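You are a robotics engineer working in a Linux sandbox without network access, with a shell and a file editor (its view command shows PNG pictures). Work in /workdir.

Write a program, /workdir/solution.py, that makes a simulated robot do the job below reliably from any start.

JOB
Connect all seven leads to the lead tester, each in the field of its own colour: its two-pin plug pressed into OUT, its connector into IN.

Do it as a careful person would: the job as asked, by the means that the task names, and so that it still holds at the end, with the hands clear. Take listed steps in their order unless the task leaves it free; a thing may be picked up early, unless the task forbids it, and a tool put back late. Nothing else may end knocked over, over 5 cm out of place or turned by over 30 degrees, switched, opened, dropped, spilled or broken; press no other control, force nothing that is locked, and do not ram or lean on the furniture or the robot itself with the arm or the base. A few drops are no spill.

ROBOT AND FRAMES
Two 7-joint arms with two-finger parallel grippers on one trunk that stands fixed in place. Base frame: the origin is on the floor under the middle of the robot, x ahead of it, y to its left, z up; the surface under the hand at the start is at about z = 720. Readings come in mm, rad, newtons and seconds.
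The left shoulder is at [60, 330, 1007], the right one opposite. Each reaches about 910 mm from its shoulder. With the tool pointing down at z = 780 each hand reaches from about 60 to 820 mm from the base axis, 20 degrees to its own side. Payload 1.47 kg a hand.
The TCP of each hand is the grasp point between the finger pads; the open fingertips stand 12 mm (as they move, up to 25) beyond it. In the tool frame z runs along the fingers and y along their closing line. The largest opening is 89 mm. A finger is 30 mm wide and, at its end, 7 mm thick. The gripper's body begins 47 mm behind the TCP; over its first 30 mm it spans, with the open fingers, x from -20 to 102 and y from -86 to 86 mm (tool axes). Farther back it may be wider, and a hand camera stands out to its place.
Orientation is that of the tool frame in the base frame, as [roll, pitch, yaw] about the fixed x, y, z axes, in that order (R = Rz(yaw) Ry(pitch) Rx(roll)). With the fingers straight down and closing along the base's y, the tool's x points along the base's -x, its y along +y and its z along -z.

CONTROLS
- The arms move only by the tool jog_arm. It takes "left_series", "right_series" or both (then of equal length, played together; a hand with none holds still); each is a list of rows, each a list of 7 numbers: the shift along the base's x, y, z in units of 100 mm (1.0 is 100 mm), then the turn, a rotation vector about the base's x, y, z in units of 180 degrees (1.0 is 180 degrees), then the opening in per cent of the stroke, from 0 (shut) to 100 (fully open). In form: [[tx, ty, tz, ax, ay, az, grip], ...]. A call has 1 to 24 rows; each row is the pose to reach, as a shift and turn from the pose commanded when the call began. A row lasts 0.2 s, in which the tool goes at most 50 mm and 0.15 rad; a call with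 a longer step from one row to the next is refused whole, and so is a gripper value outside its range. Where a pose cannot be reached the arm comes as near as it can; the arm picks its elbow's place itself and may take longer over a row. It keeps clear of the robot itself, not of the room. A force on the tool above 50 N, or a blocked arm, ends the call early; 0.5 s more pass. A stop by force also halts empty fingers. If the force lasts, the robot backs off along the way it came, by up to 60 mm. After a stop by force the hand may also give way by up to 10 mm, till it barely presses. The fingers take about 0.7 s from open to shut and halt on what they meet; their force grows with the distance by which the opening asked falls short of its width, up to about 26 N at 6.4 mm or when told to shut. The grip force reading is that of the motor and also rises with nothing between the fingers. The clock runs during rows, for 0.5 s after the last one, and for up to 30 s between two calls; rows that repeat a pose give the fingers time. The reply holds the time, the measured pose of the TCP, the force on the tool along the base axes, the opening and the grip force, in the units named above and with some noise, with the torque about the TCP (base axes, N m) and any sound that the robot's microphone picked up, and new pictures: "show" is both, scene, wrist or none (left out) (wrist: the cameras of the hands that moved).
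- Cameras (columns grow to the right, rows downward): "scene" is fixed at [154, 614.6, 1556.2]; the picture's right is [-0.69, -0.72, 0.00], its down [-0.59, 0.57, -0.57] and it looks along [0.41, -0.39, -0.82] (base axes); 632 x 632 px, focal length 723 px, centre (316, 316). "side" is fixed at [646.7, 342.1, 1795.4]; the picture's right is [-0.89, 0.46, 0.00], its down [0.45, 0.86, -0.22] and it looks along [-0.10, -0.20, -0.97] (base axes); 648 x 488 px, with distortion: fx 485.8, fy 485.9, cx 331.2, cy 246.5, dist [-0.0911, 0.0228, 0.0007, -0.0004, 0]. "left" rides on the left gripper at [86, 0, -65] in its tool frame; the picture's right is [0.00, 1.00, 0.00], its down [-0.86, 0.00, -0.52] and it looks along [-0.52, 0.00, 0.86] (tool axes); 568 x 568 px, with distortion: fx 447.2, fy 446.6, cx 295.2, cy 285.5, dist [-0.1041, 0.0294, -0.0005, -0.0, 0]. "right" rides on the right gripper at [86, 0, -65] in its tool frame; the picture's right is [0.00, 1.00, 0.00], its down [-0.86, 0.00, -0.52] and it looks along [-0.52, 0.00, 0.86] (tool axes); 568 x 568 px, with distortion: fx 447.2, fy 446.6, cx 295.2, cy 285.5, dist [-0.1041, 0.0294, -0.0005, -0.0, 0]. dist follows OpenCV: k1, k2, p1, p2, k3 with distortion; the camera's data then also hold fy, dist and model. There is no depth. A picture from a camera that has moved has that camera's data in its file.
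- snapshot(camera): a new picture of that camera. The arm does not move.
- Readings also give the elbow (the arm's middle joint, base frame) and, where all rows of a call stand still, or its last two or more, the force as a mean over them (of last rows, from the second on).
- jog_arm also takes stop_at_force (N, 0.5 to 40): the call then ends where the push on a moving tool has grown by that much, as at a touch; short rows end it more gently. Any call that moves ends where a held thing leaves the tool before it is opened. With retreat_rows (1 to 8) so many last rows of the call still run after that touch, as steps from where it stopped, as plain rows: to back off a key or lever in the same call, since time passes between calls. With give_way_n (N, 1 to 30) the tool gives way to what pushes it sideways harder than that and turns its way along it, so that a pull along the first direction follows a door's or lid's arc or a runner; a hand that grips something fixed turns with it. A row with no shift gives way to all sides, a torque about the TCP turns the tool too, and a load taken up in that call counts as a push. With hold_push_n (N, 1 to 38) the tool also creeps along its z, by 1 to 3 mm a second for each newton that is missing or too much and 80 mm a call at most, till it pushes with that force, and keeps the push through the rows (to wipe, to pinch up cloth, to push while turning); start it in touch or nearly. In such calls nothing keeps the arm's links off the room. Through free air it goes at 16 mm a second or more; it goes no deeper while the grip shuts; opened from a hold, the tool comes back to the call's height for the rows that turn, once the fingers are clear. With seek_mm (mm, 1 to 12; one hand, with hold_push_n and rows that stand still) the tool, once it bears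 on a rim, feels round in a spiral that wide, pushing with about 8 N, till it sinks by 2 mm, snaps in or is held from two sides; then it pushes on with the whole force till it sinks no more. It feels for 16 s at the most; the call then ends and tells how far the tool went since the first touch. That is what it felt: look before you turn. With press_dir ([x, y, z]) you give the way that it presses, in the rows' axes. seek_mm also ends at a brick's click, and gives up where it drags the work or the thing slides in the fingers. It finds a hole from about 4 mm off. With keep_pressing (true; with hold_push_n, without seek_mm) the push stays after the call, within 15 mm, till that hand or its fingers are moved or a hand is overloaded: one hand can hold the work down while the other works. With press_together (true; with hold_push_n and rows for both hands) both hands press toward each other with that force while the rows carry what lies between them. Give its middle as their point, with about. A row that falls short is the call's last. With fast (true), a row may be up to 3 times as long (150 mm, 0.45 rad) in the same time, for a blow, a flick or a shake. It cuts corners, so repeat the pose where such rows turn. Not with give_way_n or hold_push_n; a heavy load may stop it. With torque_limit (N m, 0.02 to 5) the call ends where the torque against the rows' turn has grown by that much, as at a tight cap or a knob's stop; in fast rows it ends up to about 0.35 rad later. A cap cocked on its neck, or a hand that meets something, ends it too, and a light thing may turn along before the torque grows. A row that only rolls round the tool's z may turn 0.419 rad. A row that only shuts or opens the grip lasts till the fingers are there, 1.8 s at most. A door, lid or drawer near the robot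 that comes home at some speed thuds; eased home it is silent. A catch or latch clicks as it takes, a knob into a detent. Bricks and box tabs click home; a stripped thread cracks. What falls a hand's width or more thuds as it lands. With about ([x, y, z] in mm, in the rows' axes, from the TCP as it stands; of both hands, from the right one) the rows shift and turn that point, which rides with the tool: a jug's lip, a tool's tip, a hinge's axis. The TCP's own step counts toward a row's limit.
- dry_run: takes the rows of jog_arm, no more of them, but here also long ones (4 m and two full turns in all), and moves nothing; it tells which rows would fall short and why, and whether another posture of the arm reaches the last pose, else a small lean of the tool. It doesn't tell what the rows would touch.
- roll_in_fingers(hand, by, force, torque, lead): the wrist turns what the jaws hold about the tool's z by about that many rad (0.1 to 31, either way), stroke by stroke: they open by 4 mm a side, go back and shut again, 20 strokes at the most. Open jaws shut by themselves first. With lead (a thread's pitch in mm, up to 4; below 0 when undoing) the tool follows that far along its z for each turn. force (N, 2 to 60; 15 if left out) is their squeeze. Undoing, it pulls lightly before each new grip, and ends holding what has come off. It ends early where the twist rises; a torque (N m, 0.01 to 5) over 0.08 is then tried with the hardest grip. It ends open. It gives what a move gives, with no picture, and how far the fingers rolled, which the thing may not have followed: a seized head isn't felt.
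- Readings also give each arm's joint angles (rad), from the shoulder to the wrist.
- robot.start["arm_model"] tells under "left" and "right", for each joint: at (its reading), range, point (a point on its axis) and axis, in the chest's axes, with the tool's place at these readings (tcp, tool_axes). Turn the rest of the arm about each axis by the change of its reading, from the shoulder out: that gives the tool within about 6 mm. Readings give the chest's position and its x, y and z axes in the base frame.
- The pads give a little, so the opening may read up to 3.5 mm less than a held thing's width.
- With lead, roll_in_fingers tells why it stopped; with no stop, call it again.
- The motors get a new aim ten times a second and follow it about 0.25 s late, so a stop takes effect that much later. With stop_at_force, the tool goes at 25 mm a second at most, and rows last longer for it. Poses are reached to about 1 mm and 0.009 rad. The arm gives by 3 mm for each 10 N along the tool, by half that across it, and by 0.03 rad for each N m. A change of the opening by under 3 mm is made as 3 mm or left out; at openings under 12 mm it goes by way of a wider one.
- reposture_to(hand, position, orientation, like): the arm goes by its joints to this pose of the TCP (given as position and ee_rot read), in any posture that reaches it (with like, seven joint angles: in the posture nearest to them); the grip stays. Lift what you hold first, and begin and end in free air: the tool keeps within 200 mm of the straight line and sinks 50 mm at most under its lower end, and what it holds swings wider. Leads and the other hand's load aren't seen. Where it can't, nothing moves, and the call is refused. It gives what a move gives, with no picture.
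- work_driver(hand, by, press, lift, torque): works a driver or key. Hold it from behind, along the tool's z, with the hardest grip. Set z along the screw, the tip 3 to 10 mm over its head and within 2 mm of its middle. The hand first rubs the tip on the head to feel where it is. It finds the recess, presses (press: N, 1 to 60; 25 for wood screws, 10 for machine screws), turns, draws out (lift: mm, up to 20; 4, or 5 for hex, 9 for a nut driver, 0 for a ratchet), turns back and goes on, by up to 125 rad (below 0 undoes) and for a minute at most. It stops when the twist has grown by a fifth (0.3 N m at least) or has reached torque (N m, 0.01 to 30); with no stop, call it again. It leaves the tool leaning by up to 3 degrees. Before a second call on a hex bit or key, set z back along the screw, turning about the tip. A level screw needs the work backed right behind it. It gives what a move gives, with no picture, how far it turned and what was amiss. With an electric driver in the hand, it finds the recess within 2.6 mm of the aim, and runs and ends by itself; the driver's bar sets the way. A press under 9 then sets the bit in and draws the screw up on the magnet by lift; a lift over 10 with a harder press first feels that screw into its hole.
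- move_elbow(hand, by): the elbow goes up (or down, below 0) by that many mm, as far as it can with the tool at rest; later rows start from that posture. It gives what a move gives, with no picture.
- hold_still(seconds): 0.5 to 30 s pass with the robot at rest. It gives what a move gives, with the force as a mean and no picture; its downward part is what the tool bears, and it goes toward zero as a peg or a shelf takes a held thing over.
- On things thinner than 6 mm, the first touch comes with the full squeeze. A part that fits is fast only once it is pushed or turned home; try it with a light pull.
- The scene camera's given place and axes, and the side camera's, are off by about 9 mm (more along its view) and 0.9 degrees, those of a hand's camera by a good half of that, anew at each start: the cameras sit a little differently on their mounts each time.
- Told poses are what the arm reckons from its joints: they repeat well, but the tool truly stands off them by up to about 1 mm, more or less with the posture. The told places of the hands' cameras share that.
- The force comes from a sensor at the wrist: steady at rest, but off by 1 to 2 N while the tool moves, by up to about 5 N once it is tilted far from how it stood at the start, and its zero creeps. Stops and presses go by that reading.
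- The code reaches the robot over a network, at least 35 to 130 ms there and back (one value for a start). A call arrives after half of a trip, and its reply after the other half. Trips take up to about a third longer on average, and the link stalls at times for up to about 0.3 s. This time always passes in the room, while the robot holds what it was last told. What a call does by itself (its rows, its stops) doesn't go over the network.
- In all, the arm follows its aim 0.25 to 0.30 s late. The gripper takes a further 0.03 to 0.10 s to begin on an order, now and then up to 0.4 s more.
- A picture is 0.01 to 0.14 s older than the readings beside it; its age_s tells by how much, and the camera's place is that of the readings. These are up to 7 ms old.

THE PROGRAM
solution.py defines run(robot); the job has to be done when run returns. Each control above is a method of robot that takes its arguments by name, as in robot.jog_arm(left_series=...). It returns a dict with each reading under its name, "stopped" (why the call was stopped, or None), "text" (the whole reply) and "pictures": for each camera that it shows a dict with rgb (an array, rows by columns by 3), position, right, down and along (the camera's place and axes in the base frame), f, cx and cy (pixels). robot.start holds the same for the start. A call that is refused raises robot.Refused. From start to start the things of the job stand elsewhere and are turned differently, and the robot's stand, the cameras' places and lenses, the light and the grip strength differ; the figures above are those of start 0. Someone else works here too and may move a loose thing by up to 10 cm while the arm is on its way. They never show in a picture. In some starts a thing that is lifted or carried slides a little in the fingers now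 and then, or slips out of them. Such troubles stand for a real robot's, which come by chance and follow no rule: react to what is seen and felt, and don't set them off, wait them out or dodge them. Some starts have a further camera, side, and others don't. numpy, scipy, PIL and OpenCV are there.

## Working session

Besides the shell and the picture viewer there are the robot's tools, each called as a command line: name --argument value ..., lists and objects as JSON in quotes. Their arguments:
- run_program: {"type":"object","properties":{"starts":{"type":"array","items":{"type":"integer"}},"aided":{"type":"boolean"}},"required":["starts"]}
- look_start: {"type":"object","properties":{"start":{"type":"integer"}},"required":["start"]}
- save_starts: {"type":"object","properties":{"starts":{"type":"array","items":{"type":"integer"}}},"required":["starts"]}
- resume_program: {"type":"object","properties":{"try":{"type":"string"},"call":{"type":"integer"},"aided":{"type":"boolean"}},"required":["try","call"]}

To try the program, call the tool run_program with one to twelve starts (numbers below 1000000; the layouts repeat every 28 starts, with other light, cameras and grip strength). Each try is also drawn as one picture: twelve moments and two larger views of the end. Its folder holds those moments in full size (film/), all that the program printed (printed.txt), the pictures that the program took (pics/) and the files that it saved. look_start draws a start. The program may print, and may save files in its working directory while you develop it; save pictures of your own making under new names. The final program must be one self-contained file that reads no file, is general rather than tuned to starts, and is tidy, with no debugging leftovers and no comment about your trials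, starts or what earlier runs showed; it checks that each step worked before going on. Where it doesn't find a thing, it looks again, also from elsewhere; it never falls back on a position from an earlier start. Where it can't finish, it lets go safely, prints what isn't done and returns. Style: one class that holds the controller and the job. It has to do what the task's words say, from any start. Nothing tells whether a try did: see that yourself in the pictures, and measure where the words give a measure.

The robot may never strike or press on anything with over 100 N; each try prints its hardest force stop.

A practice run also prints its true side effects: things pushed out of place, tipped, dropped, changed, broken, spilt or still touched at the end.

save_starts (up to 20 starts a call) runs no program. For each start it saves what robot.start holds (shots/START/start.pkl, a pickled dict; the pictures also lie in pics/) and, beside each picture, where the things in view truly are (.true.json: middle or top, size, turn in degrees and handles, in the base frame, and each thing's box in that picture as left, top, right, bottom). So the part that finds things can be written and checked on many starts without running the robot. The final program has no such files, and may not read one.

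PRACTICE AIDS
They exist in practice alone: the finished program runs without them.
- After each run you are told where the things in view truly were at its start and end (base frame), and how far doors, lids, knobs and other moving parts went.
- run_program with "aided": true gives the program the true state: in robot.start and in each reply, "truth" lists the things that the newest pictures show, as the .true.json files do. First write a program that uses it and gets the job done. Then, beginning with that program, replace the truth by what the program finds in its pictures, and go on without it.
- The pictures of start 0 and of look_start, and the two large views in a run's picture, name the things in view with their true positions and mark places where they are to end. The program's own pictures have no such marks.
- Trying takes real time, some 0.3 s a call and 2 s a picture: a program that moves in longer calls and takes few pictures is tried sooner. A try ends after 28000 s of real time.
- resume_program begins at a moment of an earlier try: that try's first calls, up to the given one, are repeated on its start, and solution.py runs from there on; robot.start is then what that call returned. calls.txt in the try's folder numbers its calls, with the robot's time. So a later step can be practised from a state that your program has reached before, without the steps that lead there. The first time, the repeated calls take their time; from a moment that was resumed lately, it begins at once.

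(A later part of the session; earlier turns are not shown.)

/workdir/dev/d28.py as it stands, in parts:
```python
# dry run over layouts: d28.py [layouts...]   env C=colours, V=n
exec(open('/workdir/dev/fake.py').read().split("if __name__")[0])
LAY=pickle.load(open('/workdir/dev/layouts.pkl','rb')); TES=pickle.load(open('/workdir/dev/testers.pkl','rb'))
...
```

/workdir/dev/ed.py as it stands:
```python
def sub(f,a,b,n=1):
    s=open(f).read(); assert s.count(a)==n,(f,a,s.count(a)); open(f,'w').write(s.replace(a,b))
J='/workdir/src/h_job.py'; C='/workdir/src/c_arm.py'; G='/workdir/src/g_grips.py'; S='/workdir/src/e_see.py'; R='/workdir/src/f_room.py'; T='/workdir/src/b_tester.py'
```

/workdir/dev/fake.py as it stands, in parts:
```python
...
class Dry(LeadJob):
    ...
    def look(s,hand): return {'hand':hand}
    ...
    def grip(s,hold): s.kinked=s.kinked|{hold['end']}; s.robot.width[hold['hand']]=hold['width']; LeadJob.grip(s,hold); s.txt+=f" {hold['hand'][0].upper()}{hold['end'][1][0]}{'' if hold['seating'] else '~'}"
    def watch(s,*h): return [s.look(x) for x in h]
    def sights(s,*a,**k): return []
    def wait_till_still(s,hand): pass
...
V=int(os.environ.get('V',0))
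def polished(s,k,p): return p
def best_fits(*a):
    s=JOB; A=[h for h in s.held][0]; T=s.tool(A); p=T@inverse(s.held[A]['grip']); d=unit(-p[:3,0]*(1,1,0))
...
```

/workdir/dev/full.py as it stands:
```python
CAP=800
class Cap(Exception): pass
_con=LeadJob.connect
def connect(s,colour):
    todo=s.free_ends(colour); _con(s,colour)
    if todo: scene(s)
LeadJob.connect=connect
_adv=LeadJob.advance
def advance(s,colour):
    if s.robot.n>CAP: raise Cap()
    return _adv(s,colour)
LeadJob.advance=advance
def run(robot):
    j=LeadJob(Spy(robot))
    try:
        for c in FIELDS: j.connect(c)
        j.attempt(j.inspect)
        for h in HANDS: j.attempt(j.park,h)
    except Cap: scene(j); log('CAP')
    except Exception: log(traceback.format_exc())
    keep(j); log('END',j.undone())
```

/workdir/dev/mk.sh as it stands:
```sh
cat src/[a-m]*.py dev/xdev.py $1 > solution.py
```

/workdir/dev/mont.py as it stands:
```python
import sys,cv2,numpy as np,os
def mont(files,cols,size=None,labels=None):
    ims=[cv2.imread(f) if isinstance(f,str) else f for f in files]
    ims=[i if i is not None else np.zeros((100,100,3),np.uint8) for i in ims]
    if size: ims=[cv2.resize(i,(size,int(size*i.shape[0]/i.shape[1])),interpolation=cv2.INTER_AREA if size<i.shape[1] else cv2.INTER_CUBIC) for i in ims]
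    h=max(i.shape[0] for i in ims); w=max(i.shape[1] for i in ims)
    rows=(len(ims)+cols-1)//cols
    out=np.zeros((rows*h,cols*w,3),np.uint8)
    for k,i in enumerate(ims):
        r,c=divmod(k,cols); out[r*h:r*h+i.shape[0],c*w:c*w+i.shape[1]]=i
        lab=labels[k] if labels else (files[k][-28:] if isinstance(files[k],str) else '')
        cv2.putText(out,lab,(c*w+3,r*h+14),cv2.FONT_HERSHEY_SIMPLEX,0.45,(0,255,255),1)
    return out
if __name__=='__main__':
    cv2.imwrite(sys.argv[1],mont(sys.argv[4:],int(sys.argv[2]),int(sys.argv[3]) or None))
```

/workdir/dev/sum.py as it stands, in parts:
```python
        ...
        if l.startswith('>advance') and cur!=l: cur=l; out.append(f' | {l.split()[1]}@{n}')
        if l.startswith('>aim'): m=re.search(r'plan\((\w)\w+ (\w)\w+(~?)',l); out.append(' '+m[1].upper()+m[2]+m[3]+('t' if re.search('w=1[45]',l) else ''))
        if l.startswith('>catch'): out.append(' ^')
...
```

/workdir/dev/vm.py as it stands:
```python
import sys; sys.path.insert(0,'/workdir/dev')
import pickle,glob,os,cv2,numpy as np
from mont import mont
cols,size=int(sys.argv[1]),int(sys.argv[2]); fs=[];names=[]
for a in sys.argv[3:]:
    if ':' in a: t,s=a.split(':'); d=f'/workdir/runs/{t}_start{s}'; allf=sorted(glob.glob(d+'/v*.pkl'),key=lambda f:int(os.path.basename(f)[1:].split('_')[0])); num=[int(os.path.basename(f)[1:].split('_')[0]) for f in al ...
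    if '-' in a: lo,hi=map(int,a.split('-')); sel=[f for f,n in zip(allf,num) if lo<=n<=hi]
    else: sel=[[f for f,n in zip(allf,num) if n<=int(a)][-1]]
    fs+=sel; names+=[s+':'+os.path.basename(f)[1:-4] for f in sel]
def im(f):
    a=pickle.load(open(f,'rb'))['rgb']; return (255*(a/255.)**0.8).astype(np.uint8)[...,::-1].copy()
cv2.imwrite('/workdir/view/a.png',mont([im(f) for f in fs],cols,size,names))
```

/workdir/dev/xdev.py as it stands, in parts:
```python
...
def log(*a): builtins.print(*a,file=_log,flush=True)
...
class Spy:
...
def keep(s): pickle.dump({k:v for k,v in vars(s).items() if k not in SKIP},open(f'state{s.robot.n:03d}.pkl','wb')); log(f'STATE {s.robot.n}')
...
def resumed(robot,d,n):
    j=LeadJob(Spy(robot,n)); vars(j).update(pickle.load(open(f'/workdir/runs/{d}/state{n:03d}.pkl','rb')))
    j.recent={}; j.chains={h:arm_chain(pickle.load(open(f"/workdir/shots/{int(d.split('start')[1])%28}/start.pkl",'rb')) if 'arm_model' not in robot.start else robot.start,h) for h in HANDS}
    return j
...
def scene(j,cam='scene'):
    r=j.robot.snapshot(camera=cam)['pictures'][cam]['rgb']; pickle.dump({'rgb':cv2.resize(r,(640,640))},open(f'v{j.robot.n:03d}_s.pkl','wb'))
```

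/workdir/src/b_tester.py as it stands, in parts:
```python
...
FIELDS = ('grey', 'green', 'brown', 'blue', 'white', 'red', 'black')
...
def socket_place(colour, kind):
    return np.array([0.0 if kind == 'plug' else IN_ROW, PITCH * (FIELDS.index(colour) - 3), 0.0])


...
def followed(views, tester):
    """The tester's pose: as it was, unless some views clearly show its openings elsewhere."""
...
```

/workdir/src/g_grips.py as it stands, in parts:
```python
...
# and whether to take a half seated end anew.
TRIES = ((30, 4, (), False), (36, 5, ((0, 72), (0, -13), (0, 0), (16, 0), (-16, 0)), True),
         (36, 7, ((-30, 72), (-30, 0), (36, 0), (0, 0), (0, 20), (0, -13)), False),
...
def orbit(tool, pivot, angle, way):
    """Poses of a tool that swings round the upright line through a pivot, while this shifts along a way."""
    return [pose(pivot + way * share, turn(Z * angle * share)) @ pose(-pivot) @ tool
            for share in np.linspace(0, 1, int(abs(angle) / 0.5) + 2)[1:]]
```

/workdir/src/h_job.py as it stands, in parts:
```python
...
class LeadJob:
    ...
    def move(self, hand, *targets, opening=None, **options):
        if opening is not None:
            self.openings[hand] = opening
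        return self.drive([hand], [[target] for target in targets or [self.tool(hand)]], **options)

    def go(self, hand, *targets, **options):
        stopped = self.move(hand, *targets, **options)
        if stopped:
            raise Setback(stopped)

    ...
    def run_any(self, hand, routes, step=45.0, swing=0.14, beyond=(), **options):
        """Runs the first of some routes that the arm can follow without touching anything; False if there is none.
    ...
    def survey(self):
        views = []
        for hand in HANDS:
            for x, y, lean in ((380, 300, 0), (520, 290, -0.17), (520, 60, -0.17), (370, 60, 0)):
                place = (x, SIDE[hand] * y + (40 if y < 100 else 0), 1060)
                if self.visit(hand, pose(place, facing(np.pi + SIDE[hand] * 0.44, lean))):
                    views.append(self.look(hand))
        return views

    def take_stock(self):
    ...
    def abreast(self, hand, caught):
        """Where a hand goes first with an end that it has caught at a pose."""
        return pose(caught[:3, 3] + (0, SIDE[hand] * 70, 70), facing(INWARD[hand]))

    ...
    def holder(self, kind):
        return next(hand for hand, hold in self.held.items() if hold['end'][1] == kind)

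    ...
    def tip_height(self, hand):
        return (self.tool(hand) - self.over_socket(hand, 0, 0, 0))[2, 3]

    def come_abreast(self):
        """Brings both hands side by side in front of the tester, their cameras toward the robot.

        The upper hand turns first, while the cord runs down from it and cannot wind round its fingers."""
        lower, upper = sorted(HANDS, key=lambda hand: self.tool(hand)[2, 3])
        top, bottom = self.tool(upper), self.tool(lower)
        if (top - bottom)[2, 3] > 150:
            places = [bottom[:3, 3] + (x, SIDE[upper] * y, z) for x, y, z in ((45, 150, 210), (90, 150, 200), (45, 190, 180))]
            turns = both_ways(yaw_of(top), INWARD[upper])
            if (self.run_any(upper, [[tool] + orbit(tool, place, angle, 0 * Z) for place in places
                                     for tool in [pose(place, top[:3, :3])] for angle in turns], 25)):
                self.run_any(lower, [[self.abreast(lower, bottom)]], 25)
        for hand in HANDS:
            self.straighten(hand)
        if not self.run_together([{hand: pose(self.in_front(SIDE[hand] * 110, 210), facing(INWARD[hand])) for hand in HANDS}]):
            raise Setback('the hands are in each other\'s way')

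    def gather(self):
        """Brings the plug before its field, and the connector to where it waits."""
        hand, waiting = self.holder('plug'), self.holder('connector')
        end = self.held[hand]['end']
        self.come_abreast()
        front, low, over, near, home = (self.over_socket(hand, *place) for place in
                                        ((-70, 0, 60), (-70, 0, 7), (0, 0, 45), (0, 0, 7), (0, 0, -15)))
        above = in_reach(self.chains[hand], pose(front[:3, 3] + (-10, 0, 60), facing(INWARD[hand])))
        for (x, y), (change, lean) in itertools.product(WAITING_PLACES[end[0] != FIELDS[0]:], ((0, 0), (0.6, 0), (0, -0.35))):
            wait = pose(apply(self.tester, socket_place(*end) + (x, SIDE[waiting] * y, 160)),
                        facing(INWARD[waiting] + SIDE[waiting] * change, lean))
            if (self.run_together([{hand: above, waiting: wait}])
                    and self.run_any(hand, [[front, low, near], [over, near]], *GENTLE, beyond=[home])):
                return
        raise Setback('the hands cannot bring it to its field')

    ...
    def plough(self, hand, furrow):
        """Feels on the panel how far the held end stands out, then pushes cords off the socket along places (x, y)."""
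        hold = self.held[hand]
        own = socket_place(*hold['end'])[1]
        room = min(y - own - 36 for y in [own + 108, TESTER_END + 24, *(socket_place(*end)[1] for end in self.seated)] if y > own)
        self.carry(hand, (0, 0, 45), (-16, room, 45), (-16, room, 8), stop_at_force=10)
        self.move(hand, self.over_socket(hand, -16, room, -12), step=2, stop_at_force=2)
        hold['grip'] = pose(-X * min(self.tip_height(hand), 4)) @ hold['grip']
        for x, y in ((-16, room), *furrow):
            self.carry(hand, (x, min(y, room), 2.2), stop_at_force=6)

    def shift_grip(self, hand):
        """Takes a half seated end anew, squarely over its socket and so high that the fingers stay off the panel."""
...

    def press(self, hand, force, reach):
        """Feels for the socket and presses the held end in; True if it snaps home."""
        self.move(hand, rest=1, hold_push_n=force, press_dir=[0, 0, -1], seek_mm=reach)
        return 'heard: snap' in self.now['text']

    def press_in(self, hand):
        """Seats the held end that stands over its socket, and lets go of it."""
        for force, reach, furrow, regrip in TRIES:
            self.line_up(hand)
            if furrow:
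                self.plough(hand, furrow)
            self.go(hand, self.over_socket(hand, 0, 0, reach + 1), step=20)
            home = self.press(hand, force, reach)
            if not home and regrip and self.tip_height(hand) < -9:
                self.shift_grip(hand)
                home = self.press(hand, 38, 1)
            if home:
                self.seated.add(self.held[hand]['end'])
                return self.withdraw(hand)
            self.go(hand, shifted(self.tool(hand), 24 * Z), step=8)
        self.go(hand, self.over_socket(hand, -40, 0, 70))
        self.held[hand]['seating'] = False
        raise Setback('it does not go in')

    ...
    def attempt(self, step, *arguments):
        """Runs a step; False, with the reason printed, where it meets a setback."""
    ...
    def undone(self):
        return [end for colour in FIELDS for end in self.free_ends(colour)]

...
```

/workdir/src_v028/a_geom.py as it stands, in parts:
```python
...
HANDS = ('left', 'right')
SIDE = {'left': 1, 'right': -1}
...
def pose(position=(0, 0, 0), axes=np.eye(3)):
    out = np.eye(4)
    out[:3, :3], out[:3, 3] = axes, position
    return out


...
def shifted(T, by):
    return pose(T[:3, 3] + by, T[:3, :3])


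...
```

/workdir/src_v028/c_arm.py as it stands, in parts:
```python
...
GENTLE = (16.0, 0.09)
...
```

```bash
cd /workdir && cat > /tmp/e.py <<'EOF'
exec(open('/workdir/dev/ed.py').read())
sub(J,'''        """Brings the plug before its field, and the connector to where it waits."""
        hand, waiting = self.holder('plug'), self.holder('connector')
        end = self.held[hand]['end']
''','''        """Brings the plug before its field, and the connector to where it waits; at each new try that is closer by."""
        hand, waiting = self.holder('plug'), self.holder('connector')
        end, span = self.held[hand]['end'], self.held[hand].get('span', 1.0)
        self.held[hand]['span'] = 0.78 * span
''')
sub(J,"socket_place(*end) + (x, SIDE[waiting] * y, 160)),","socket_place(*end) + span * np.array([x, SIDE[waiting] * y, 160])),")
sub(J,"[over, near]], *GENTLE, beyond=[home])):","[over, near]], *GENTLE, beyond=[home], stop_at_force=12)):")
sub('/workdir/dev/fake.py',"    def watch(s,*h): return [s.look(x) for x in h]\n","")
sub('/workdir/dev/fake.py',"def polished(s,k,p): return p","def polished(s,k,p): return p\ndef followed(v,t): return t")
s=open('/workdir/dev/ed.py').read()
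open('/workdir/dev/ed.py','w').write(s+'''def cut(f,a,b,new):
    s=open(f).read(); i=s.index(a); k=s.index(b,i); open(f,'w').write(s[:i]+new+s[k:])
''')
EOF
python /tmp/e.py && time timeout 560 python dev/d28.py 2>&1 | cut -c1-260
```

```text
0: bro Lp~ Lp Rc | blu Lp~ Lp Rc | bla Rp Lc
1: blu Lp~ Lp Rc | bla Rp Lc
2: bro Lp~ Lp Rc | blu Lp~ Lp Rc | red Lp~ Lp Rc | bla Rp Lc
3: bro Lp~ Lp Rc | red Lp~ Lp Rc | bla Rp Lc
4: bro Rp~ Lp Rc | bla Rp Lc
5: bro Lp~ Lp Rc | blu Lp~ Lp Rc | red Lp~ Lp Rc | bla Rp~ Lp Rc [are in each other's way] FAILED
6: bro Lp~ Lp Rc
7: bro Lp~ Lp Rc | blu Lp~ Lp Rc
8: bro Lp~ Lp Rc | bla Rp Lc
9: bro Lp~ Lp Rc | red Lp~ Lp Rc | bla Rp Lc
10: bro Lp~ Lp Rc | blu Lp~ Lp Rc | red Lp~ Lp Rc | bla Rp Lc
11: bla Rp Lc
12: blu Lp~ Lp Rc | red Lp~ Lp Rc | bla Rp~ Lp Rc [are in each other's way] FAILED
13: bro Lp~ Lp Rc | blu Lp~ Lp Rc | red Lp~ Lp Rc | bla Rp Lc
14: bro Lp~ Lp Rc | whi Rc Lp TROUBLE (117, 'left', array([359., -58., 871.]), [0.74, 0.03, 0.15, 2.69, -0.06, -0.26, -2.94]) | red Lp~ Lp Rc | bla Rp Lc
15: bro Lp~ Lp Rc | blu Lp~ Lp Rc | red Lp~ Lp Rc
16: blu Lp~ Lp Rc | red loc Rc~ Rc Lp | bla Rp Lc
17: bla Rp Lc
18: blu Lp~ Lp Rc | red Lp~ Lp Rc | bla Rp Lc
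19: bro Lp~ Lp Rc | blu Lp~ Lp Rc | red Lp~ Lp Rc
20: bro Lp~ Lp Rc | red Lp~ Lp Rc | bla Rp Lc
21: bro Lp~ Lp Rc | blu Lp~ Lp Rc | red Lp~ Lp Rc | bla Rp~ Lp Rc~ downR Lc
22: blu Lp~ Lp Rc | red Lp~ Lp Rc | bla Rp Lc
23: bro Lp~ Lp Rc~ [cannot bring it to its field] FAILED | blu Lp~ Lp Rc~ [cannot bring it to its field] FAILED | whi Rp~ Lp Rc~ [cannot bring it to its field] FAILED | red loc Rc~ loc Lc~ loc Lp ^50 Rc~ [cannot bring it to its field] FAILED 9s | bla Rp~ Lp Rc
24: bro Rp Lp Rc | blu Lp~ Lp Rc
25: bro Lp~ Lp Rc | red Lp~ Lp Rc
26: bro Rp Lp Rc TROUBLE (10, 'right', array([416.,  67., 766.]), [1.1, 1.65, -0.11, 0.11, -0.47, 2.28, 2.47]) | bla Rp Lc
27: bro Lc~ Rc Lp | bla Rp Lc
real	3m2.706s
user	5m45.539s
sys	0m0.289s
```

```bash
cd /workdir && cat dev/why.py; F=1 V=8 C=black python dev/d28.py 5 12 | cut -c1-1500;  F=1 C=brown python dev/d28.py 26 24 27| cut -c1-600
```

```text
WHY=[]
def rehearse(chain, joints, legs):
    at = arm_at(chain, joints)[0]
    for li,(targets, gap, obstacles) in enumerate(legs):
        for si,goal in enumerate(steps(at, targets)):
            before, most = joints, 0.1 + np.dot(distance(at, goal), (1 / 120, 2.5))
            joints, at, links = follow(chain, joints, goal)
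            if not has_arrived(chain, joints, at, goal): WHY.append(f'leg{li}.{si} reach {goal[:3,3].round()} q={joints.round(2).tolist()} err={np.abs(at-goal)[:3].max():.1f}'); return None
            if np.abs(joints - before).max() > min(most,0.5): WHY.append(f'leg{li}.{si} jump {goal[:3,3].round()} q={joints.round(2).tolist()}'); return None
            balls=np.vstack([hand_at(goal, gap), link_balls(*links)])
            if clearance(balls, obstacles) < 0:
                k=int(np.argmin([clearance(balls,(obstacles[0][i:i+1],obstacles[1][i:i+1])) for i in range(len(obstacles[0]))]))
                b=int(np.argmin([clearance(balls[i:i+1],(obstacles[0][k:k+1],obstacles[1][k:k+1])) for i in range(len(balls))]))
                F=obstacles[0][k]; WHY.append(f'leg{li}.{si} touch {goal[:3,3].round()} block{k} at {(-F[:,:3].T@F[:,3]).round()} half {obstacles[1][k].round()} ball{b}/{len(balls)} {balls[b].round()} by {clearance(balls, obstacles):.1f}'); return None
    WHY.append('ok')
    return joints
_gl=gliding
def gliding(*a):
    r=_gl(*a)
    if r is None: WHY.append(f'glide {a[1].round(1).tolist()} -> {a[2].round(1).tolist()}')
    return r
5: bla Rp~ lay[401  17]-106 Lp gl3 Rc gr7 gl2 gl3
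12: bla Rp~ lay[426  17]-78 Lp gl2 p Rc gl3 gr2 gl3
26: bro Rp lay[416  -2]-90 Lp gl3 Rc gl2 gr5 TROUBLE (10, 'right', array([416.,  67., 766.]), [1.1, 1.65, -0.11, 0.11, -0.47, 2.28, 2.47])
24: bro Rp lay[384  -1]-106 Lp gl3 p Rc gl3 gr2
27: bro Lc~ lay[430  77]88 Rc p Lp gr2
```

```bash
cd /workdir && sed -i 's/for w in \[w for w in WHY if w!=.ok.\]\[:V\])/for w in [w for w in WHY if w!="ok"][-V:][:V])/' dev/fake.py && F=1 V=5 python dev/d28.py 5 12 | sed 's/.*| bla/bla/' | cut -c1-260
```

```text
bla Rp~ lay[401  17]-106 Lp gl3 Rc gl2 [are in each other's way]
     glide [0.0, -0.2, 0.7, 2.6, -2.0, 0.0, -1.0] -> [1.1, -0.3, -0.4, 2.3, -0.1, 1.1, -2.1]
     glide [0.0, -0.2, 0.7, 2.6, -2.0, 0.0, -1.0] -> [1.3, -0.3, -0.5, 2.3, -0.2, 1.1, -2.0]
     glide [0.0, -0.2, 0.7, 2.6, -2.0, 0.0, -1.0] -> [0.9, -0.3, -0.2, 2.3, -0.1, 1.1, -2.1]
     glide [0.0, -0.2, 0.7, 2.6, -2.0, 0.0, -1.0] -> [0.3, -0.3, 0.4, 2.3, 0.1, 1.1, -2.2]
     leg0.0 jump [359. -15. 894.] q=[-0.1, -0.31, 0.79, 2.67, -1.43, -0.04, -1.49]
 FAILED
bla Rp~ lay[426  17]-78 Lp gl2 p Rc gl3 gr2 gl3
```

```bash
cd /workdir && cat > /tmp/e.py <<'EOF'
exec(open('/workdir/dev/ed.py').read())
cut(J,"            if (self.run_any(upper, [[tool]","        for hand in HANDS:\n            self.straighten",'''            routes = [[tool] + orbit(tool, place, angle, 0 * Z) for place in places
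                      for tool in [pose(place, top[:3, :3])] for angle in turns]
            if self.run_any(upper, routes, 25) and not self.run_any(lower, [[self.abreast(lower, bottom)]], 25):
                self.go(lower, self.abreast(lower, bottom), step=8, swing=0.05, stop_at_force=12)
''')
EOF
python /tmp/e.py; ls runs/028_start0/state2[5-9]*; cat > dev/r1.py <<'EOF'
def run(robot):
    j=resumed(robot,'028_start0',280)
    try:
        j._colour='brown'
        j.attempt(j.advance,'brown'); scene(j)
        if ('brown','plug') in j.seated: j.attempt(j.advance,'brown'); scene(j)
    except Exception: log(traceback.format_exc())
    keep(j); log('END',j.undone())
EOF
sh dev/mk.sh dev/r1.py
```

```text
runs/028_start0/state280.pkl
```

resume_program --try "028_start0" --call 280 --aided true

```text
start 0: the program ran to its end; ended at 614 s after 53 calls; force stops 0; side effects: none; picture: runs/029_start0/film.png
truly, at the start (base frame, mm): black lead middle [629.0, -224.0, 723.0]; black lead plug middle [604.0, -115.0, 727.0], turned 0.0 degrees; black lead connector middle [656.0, -117.0, 727.0], turned 0.0 degrees; red lead middle [720.0, 462.0, 723.0]; red lead plug middle [767.0, 360.0, 727.0], turned -142.0 degrees; red lead connector middle [806.0, 393.0, 727.0], turned -142.0 degrees; white lead middle [477.0, -208.0, 723.0]; white lead plug middle [449.0, -100.0, 727.0], turned 1.0 degrees; white lead connector middle [501.0, -101.0, 727.0], turned 1.0 degrees; blue lead middle [368.0, 503.0, 723.0]; blue lead plug middle [403.0, 397.0, 727.0], turned -148.0 degrees; blue lead connector middle [447.0, 426.0, 727.0], turned -148.0 degrees; brown lead middle [802.0, 78.0, 723.0]; brown lead plug middle [758.0, 181.0, 727.0], turned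 10.0 degrees; brown lead connector middle [809.0, 188.0, 727.0], turned 10.0 degrees; green lead middle [695.0, 386.0, 723.0]
truly, at the end (base frame, mm): black lead middle [629.0, -224.0, 723.0]; black lead plug middle [604.0, -115.0, 727.0], turned 0.0 degrees; black lead connector middle [656.0, -117.0, 727.0], turned 0.0 degrees; red lead middle [720.0, 462.0, 723.0]; red lead plug middle [767.0, 360.0, 727.0], turned -142.0 degrees; red lead connector middle [806.0, 393.0, 727.0], turned -142.0 degrees; white lead middle [477.0, -208.0, 723.0]; white lead plug middle [449.0, -100.0, 727.0], turned 1.0 degrees; white lead connector middle [501.0, -101.0, 727.0], turned 1.0 degrees; blue lead middle [368.0, 503.0, 723.0]; blue lead plug middle [403.0, 397.0, 727.0], turned -148.0 degrees; blue lead connector middle [447.0, 426.0, 727.0], turned -148.0 degrees; brown lead middle [552.0, 54.0, 824.0]; brown lead plug middle [589.0, 98.0, 785.0], turned 100.0 degrees; brown lead connector middle [534.0, 88.0, 787.0], turned 99.0 degrees; green lead middle [562.0, 28.0, 812.0]
```

```bash
cd /workdir; E=75 W=100 python dev/sg.py 029 0 280 335 | sed 's/the [a-z]* tool went since the first touch//g' | cut -c1-700; python dev/vm.py 4 400 029:0 280-340
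```

```text
 281r(457,-209,1072)g21.3 282l(412,12,932)g28.3 283l(401,110,930) 284l(502,86,943) 285l(581,97,831)
>press_in left
>line_up left 286LOOKl P[588,99,810] y100 t1 C[596,-133,912] y73 t48 inhand r [-2 0 1] inhand l [0 -1 1]; 287l(581,97,828) 288l(582,96,809) «: [0.2, -0.5, -7.5] row 2 (left han» 289l(582,96,833)
>line_up left 290LOOKl P[590,98,813] y100 t1 C[596,-133,912] y73 t48 inhand r [-2 0 1] inhand l [-1 0 1];
>plough left ((0,72),(0,-13),(0,0),(16,0),(-16,0)) 291l(552,164,830) 292l(553,165,822) «row 6 (left hand): touch» 293l(553,165,824) 294l(568,168,825) 295l(583,85,825)F0,3,1 296l(580,96,824) 297l(597,100,826) 298l(565,95,824) 299l(581,97,829) 300l(581,95,807) «: [0.0, -1.1, -9.8] row 2 (left han»
>shift_grip left 301l(581,95,807)g35.9 302l(584,97,811) 303l(584,96,811)g28.3 304l(584,96,811)F3,-2,8 «: [-0.1, 0.1, 0.0]» 305l(582,97,820)F3,-4,-5
>line_up left 306LOOKl P[587,99,800] y100 t5 C[579,-135,911] y73 t48 inhand r [-2 0 0] inhand l [-4 0 -1];
>plough left ((-30,72),(-30,0),(36,0),(0,0),(0,20),(0,-13)) 307l(556,166,843) 308l(556,165,826) «row 11 (left hand): touch» 309l(556,165,828) 310l(543,162,829) 311l(554,91,828) 312l(620,104,829) 313l(584,97,828) 314l(582,116,829) 315l(586,85,827)F-2,4,0 316l(584,95,835) 317l(584,97,808) «: [-1.4, 1.9, -18.5] heard: snap ro» 318l(584,97,807)g37.2 319l(566,94,859) 320l(526,164,980) 321l(527,164,980) 322l(527,164,1012) 323repl(202,417,1121) 325r(519,86,827)F1,-2,-3g20.8
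>press_in right
>line_up right 326LOOKr P[589,98,785] y100 t0 C[534,89,810] y100 t3 inhand r [-3 0 0]; 327r(518,86,826)F1,-2,-3 328r(517,86,802) «: [-2.5, -0.2, -13.0] heard: snap » 329r(517,86,802)F1,-1,-3g29.9 330r(475,79,835)F1,-1,-3 331r(434,80,981) 332r(435,80,981)
END [('blue', 'plug'), ('blue', 'connector'), ('white', 'plug'), ('white', 'connector'), ('red', 'pl
```

View /workdir/view/a.png

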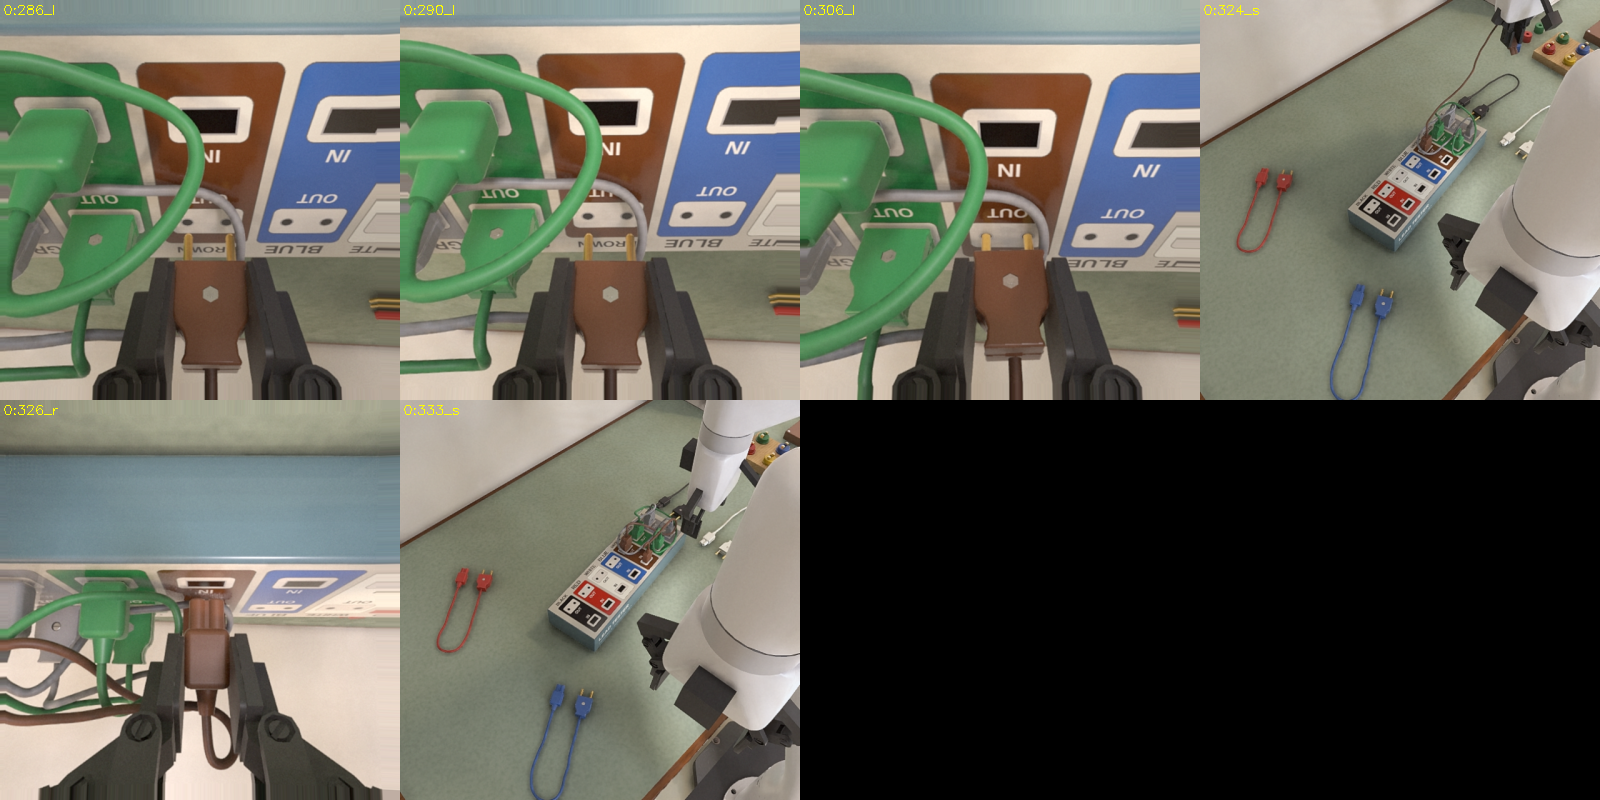

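```bash
cd /workdir && cat > /tmp/e.py <<'EOF'
exec(open('/workdir/dev/ed.py').read())
cut(J,"    def press(self","    def press_in(",'''    def has_snapped(self):
        return 'heard: snap' in self.now['text']

''')
sub(J,"""            home = self.press(hand, force, reach)
            if not home and regrip and self.tip_height(hand) < -9:
                self.shift_grip(hand)
                home = self.press(hand, 38, 1)
            if home:
""","""            self.move(hand, rest=1, hold_push_n=force, press_dir=[0, 0, -1], seek_mm=reach)
            if not self.has_snapped() and regrip and self.tip_height(hand) < -9:
                self.shift_grip(hand)
                self.move(hand, shifted(self.tool(hand), -32 * Z), step=1.5, stop_at_force=35)
            if self.has_snapped():
""")
sub(G,"((0, 72), (0, -13), (0, 0), (16, 0), (-16, 0)), True)","((0, 72), (0, -13), (0, 0), (16, 0), (-16, 0), (0, 0), (0, 18)), True)")
sub(J,"(x, min(y, room), 2.2)","(x, min(y, room), 2)")
sub('/workdir/dev/full.py','CAP=800','CAP=1100')
sub('/workdir/dev/sum.py',"('t' if re.search('w=1[45]',l) else '')","('t' if re.search('w=1[45]',l) else 'k' if 'w=3.0' in l else '')")
open('/workdir/dev/cord.py','w').write('''
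_picks=LeadJob.picks
def picks(s,end,manner):
    return _picks(s,end,manner) if manner=='cord' or any(c==end[0] for c,_ in s.laid) or s.failed_picks[1:] else []
LeadJob.picks=picks
def run(robot):
    j=LeadJob(Spy(robot))
    try:
        j.take_stock()
        for c in FIELDS[:2]: j.connect(c); scene(j)
    except Exception: log(traceback.format_exc())
    keep(j); log('END',j.undone())
''')
EOF
python /tmp/e.py; sh dev/mk.sh dev/full.py
```

```text
(no output)
```

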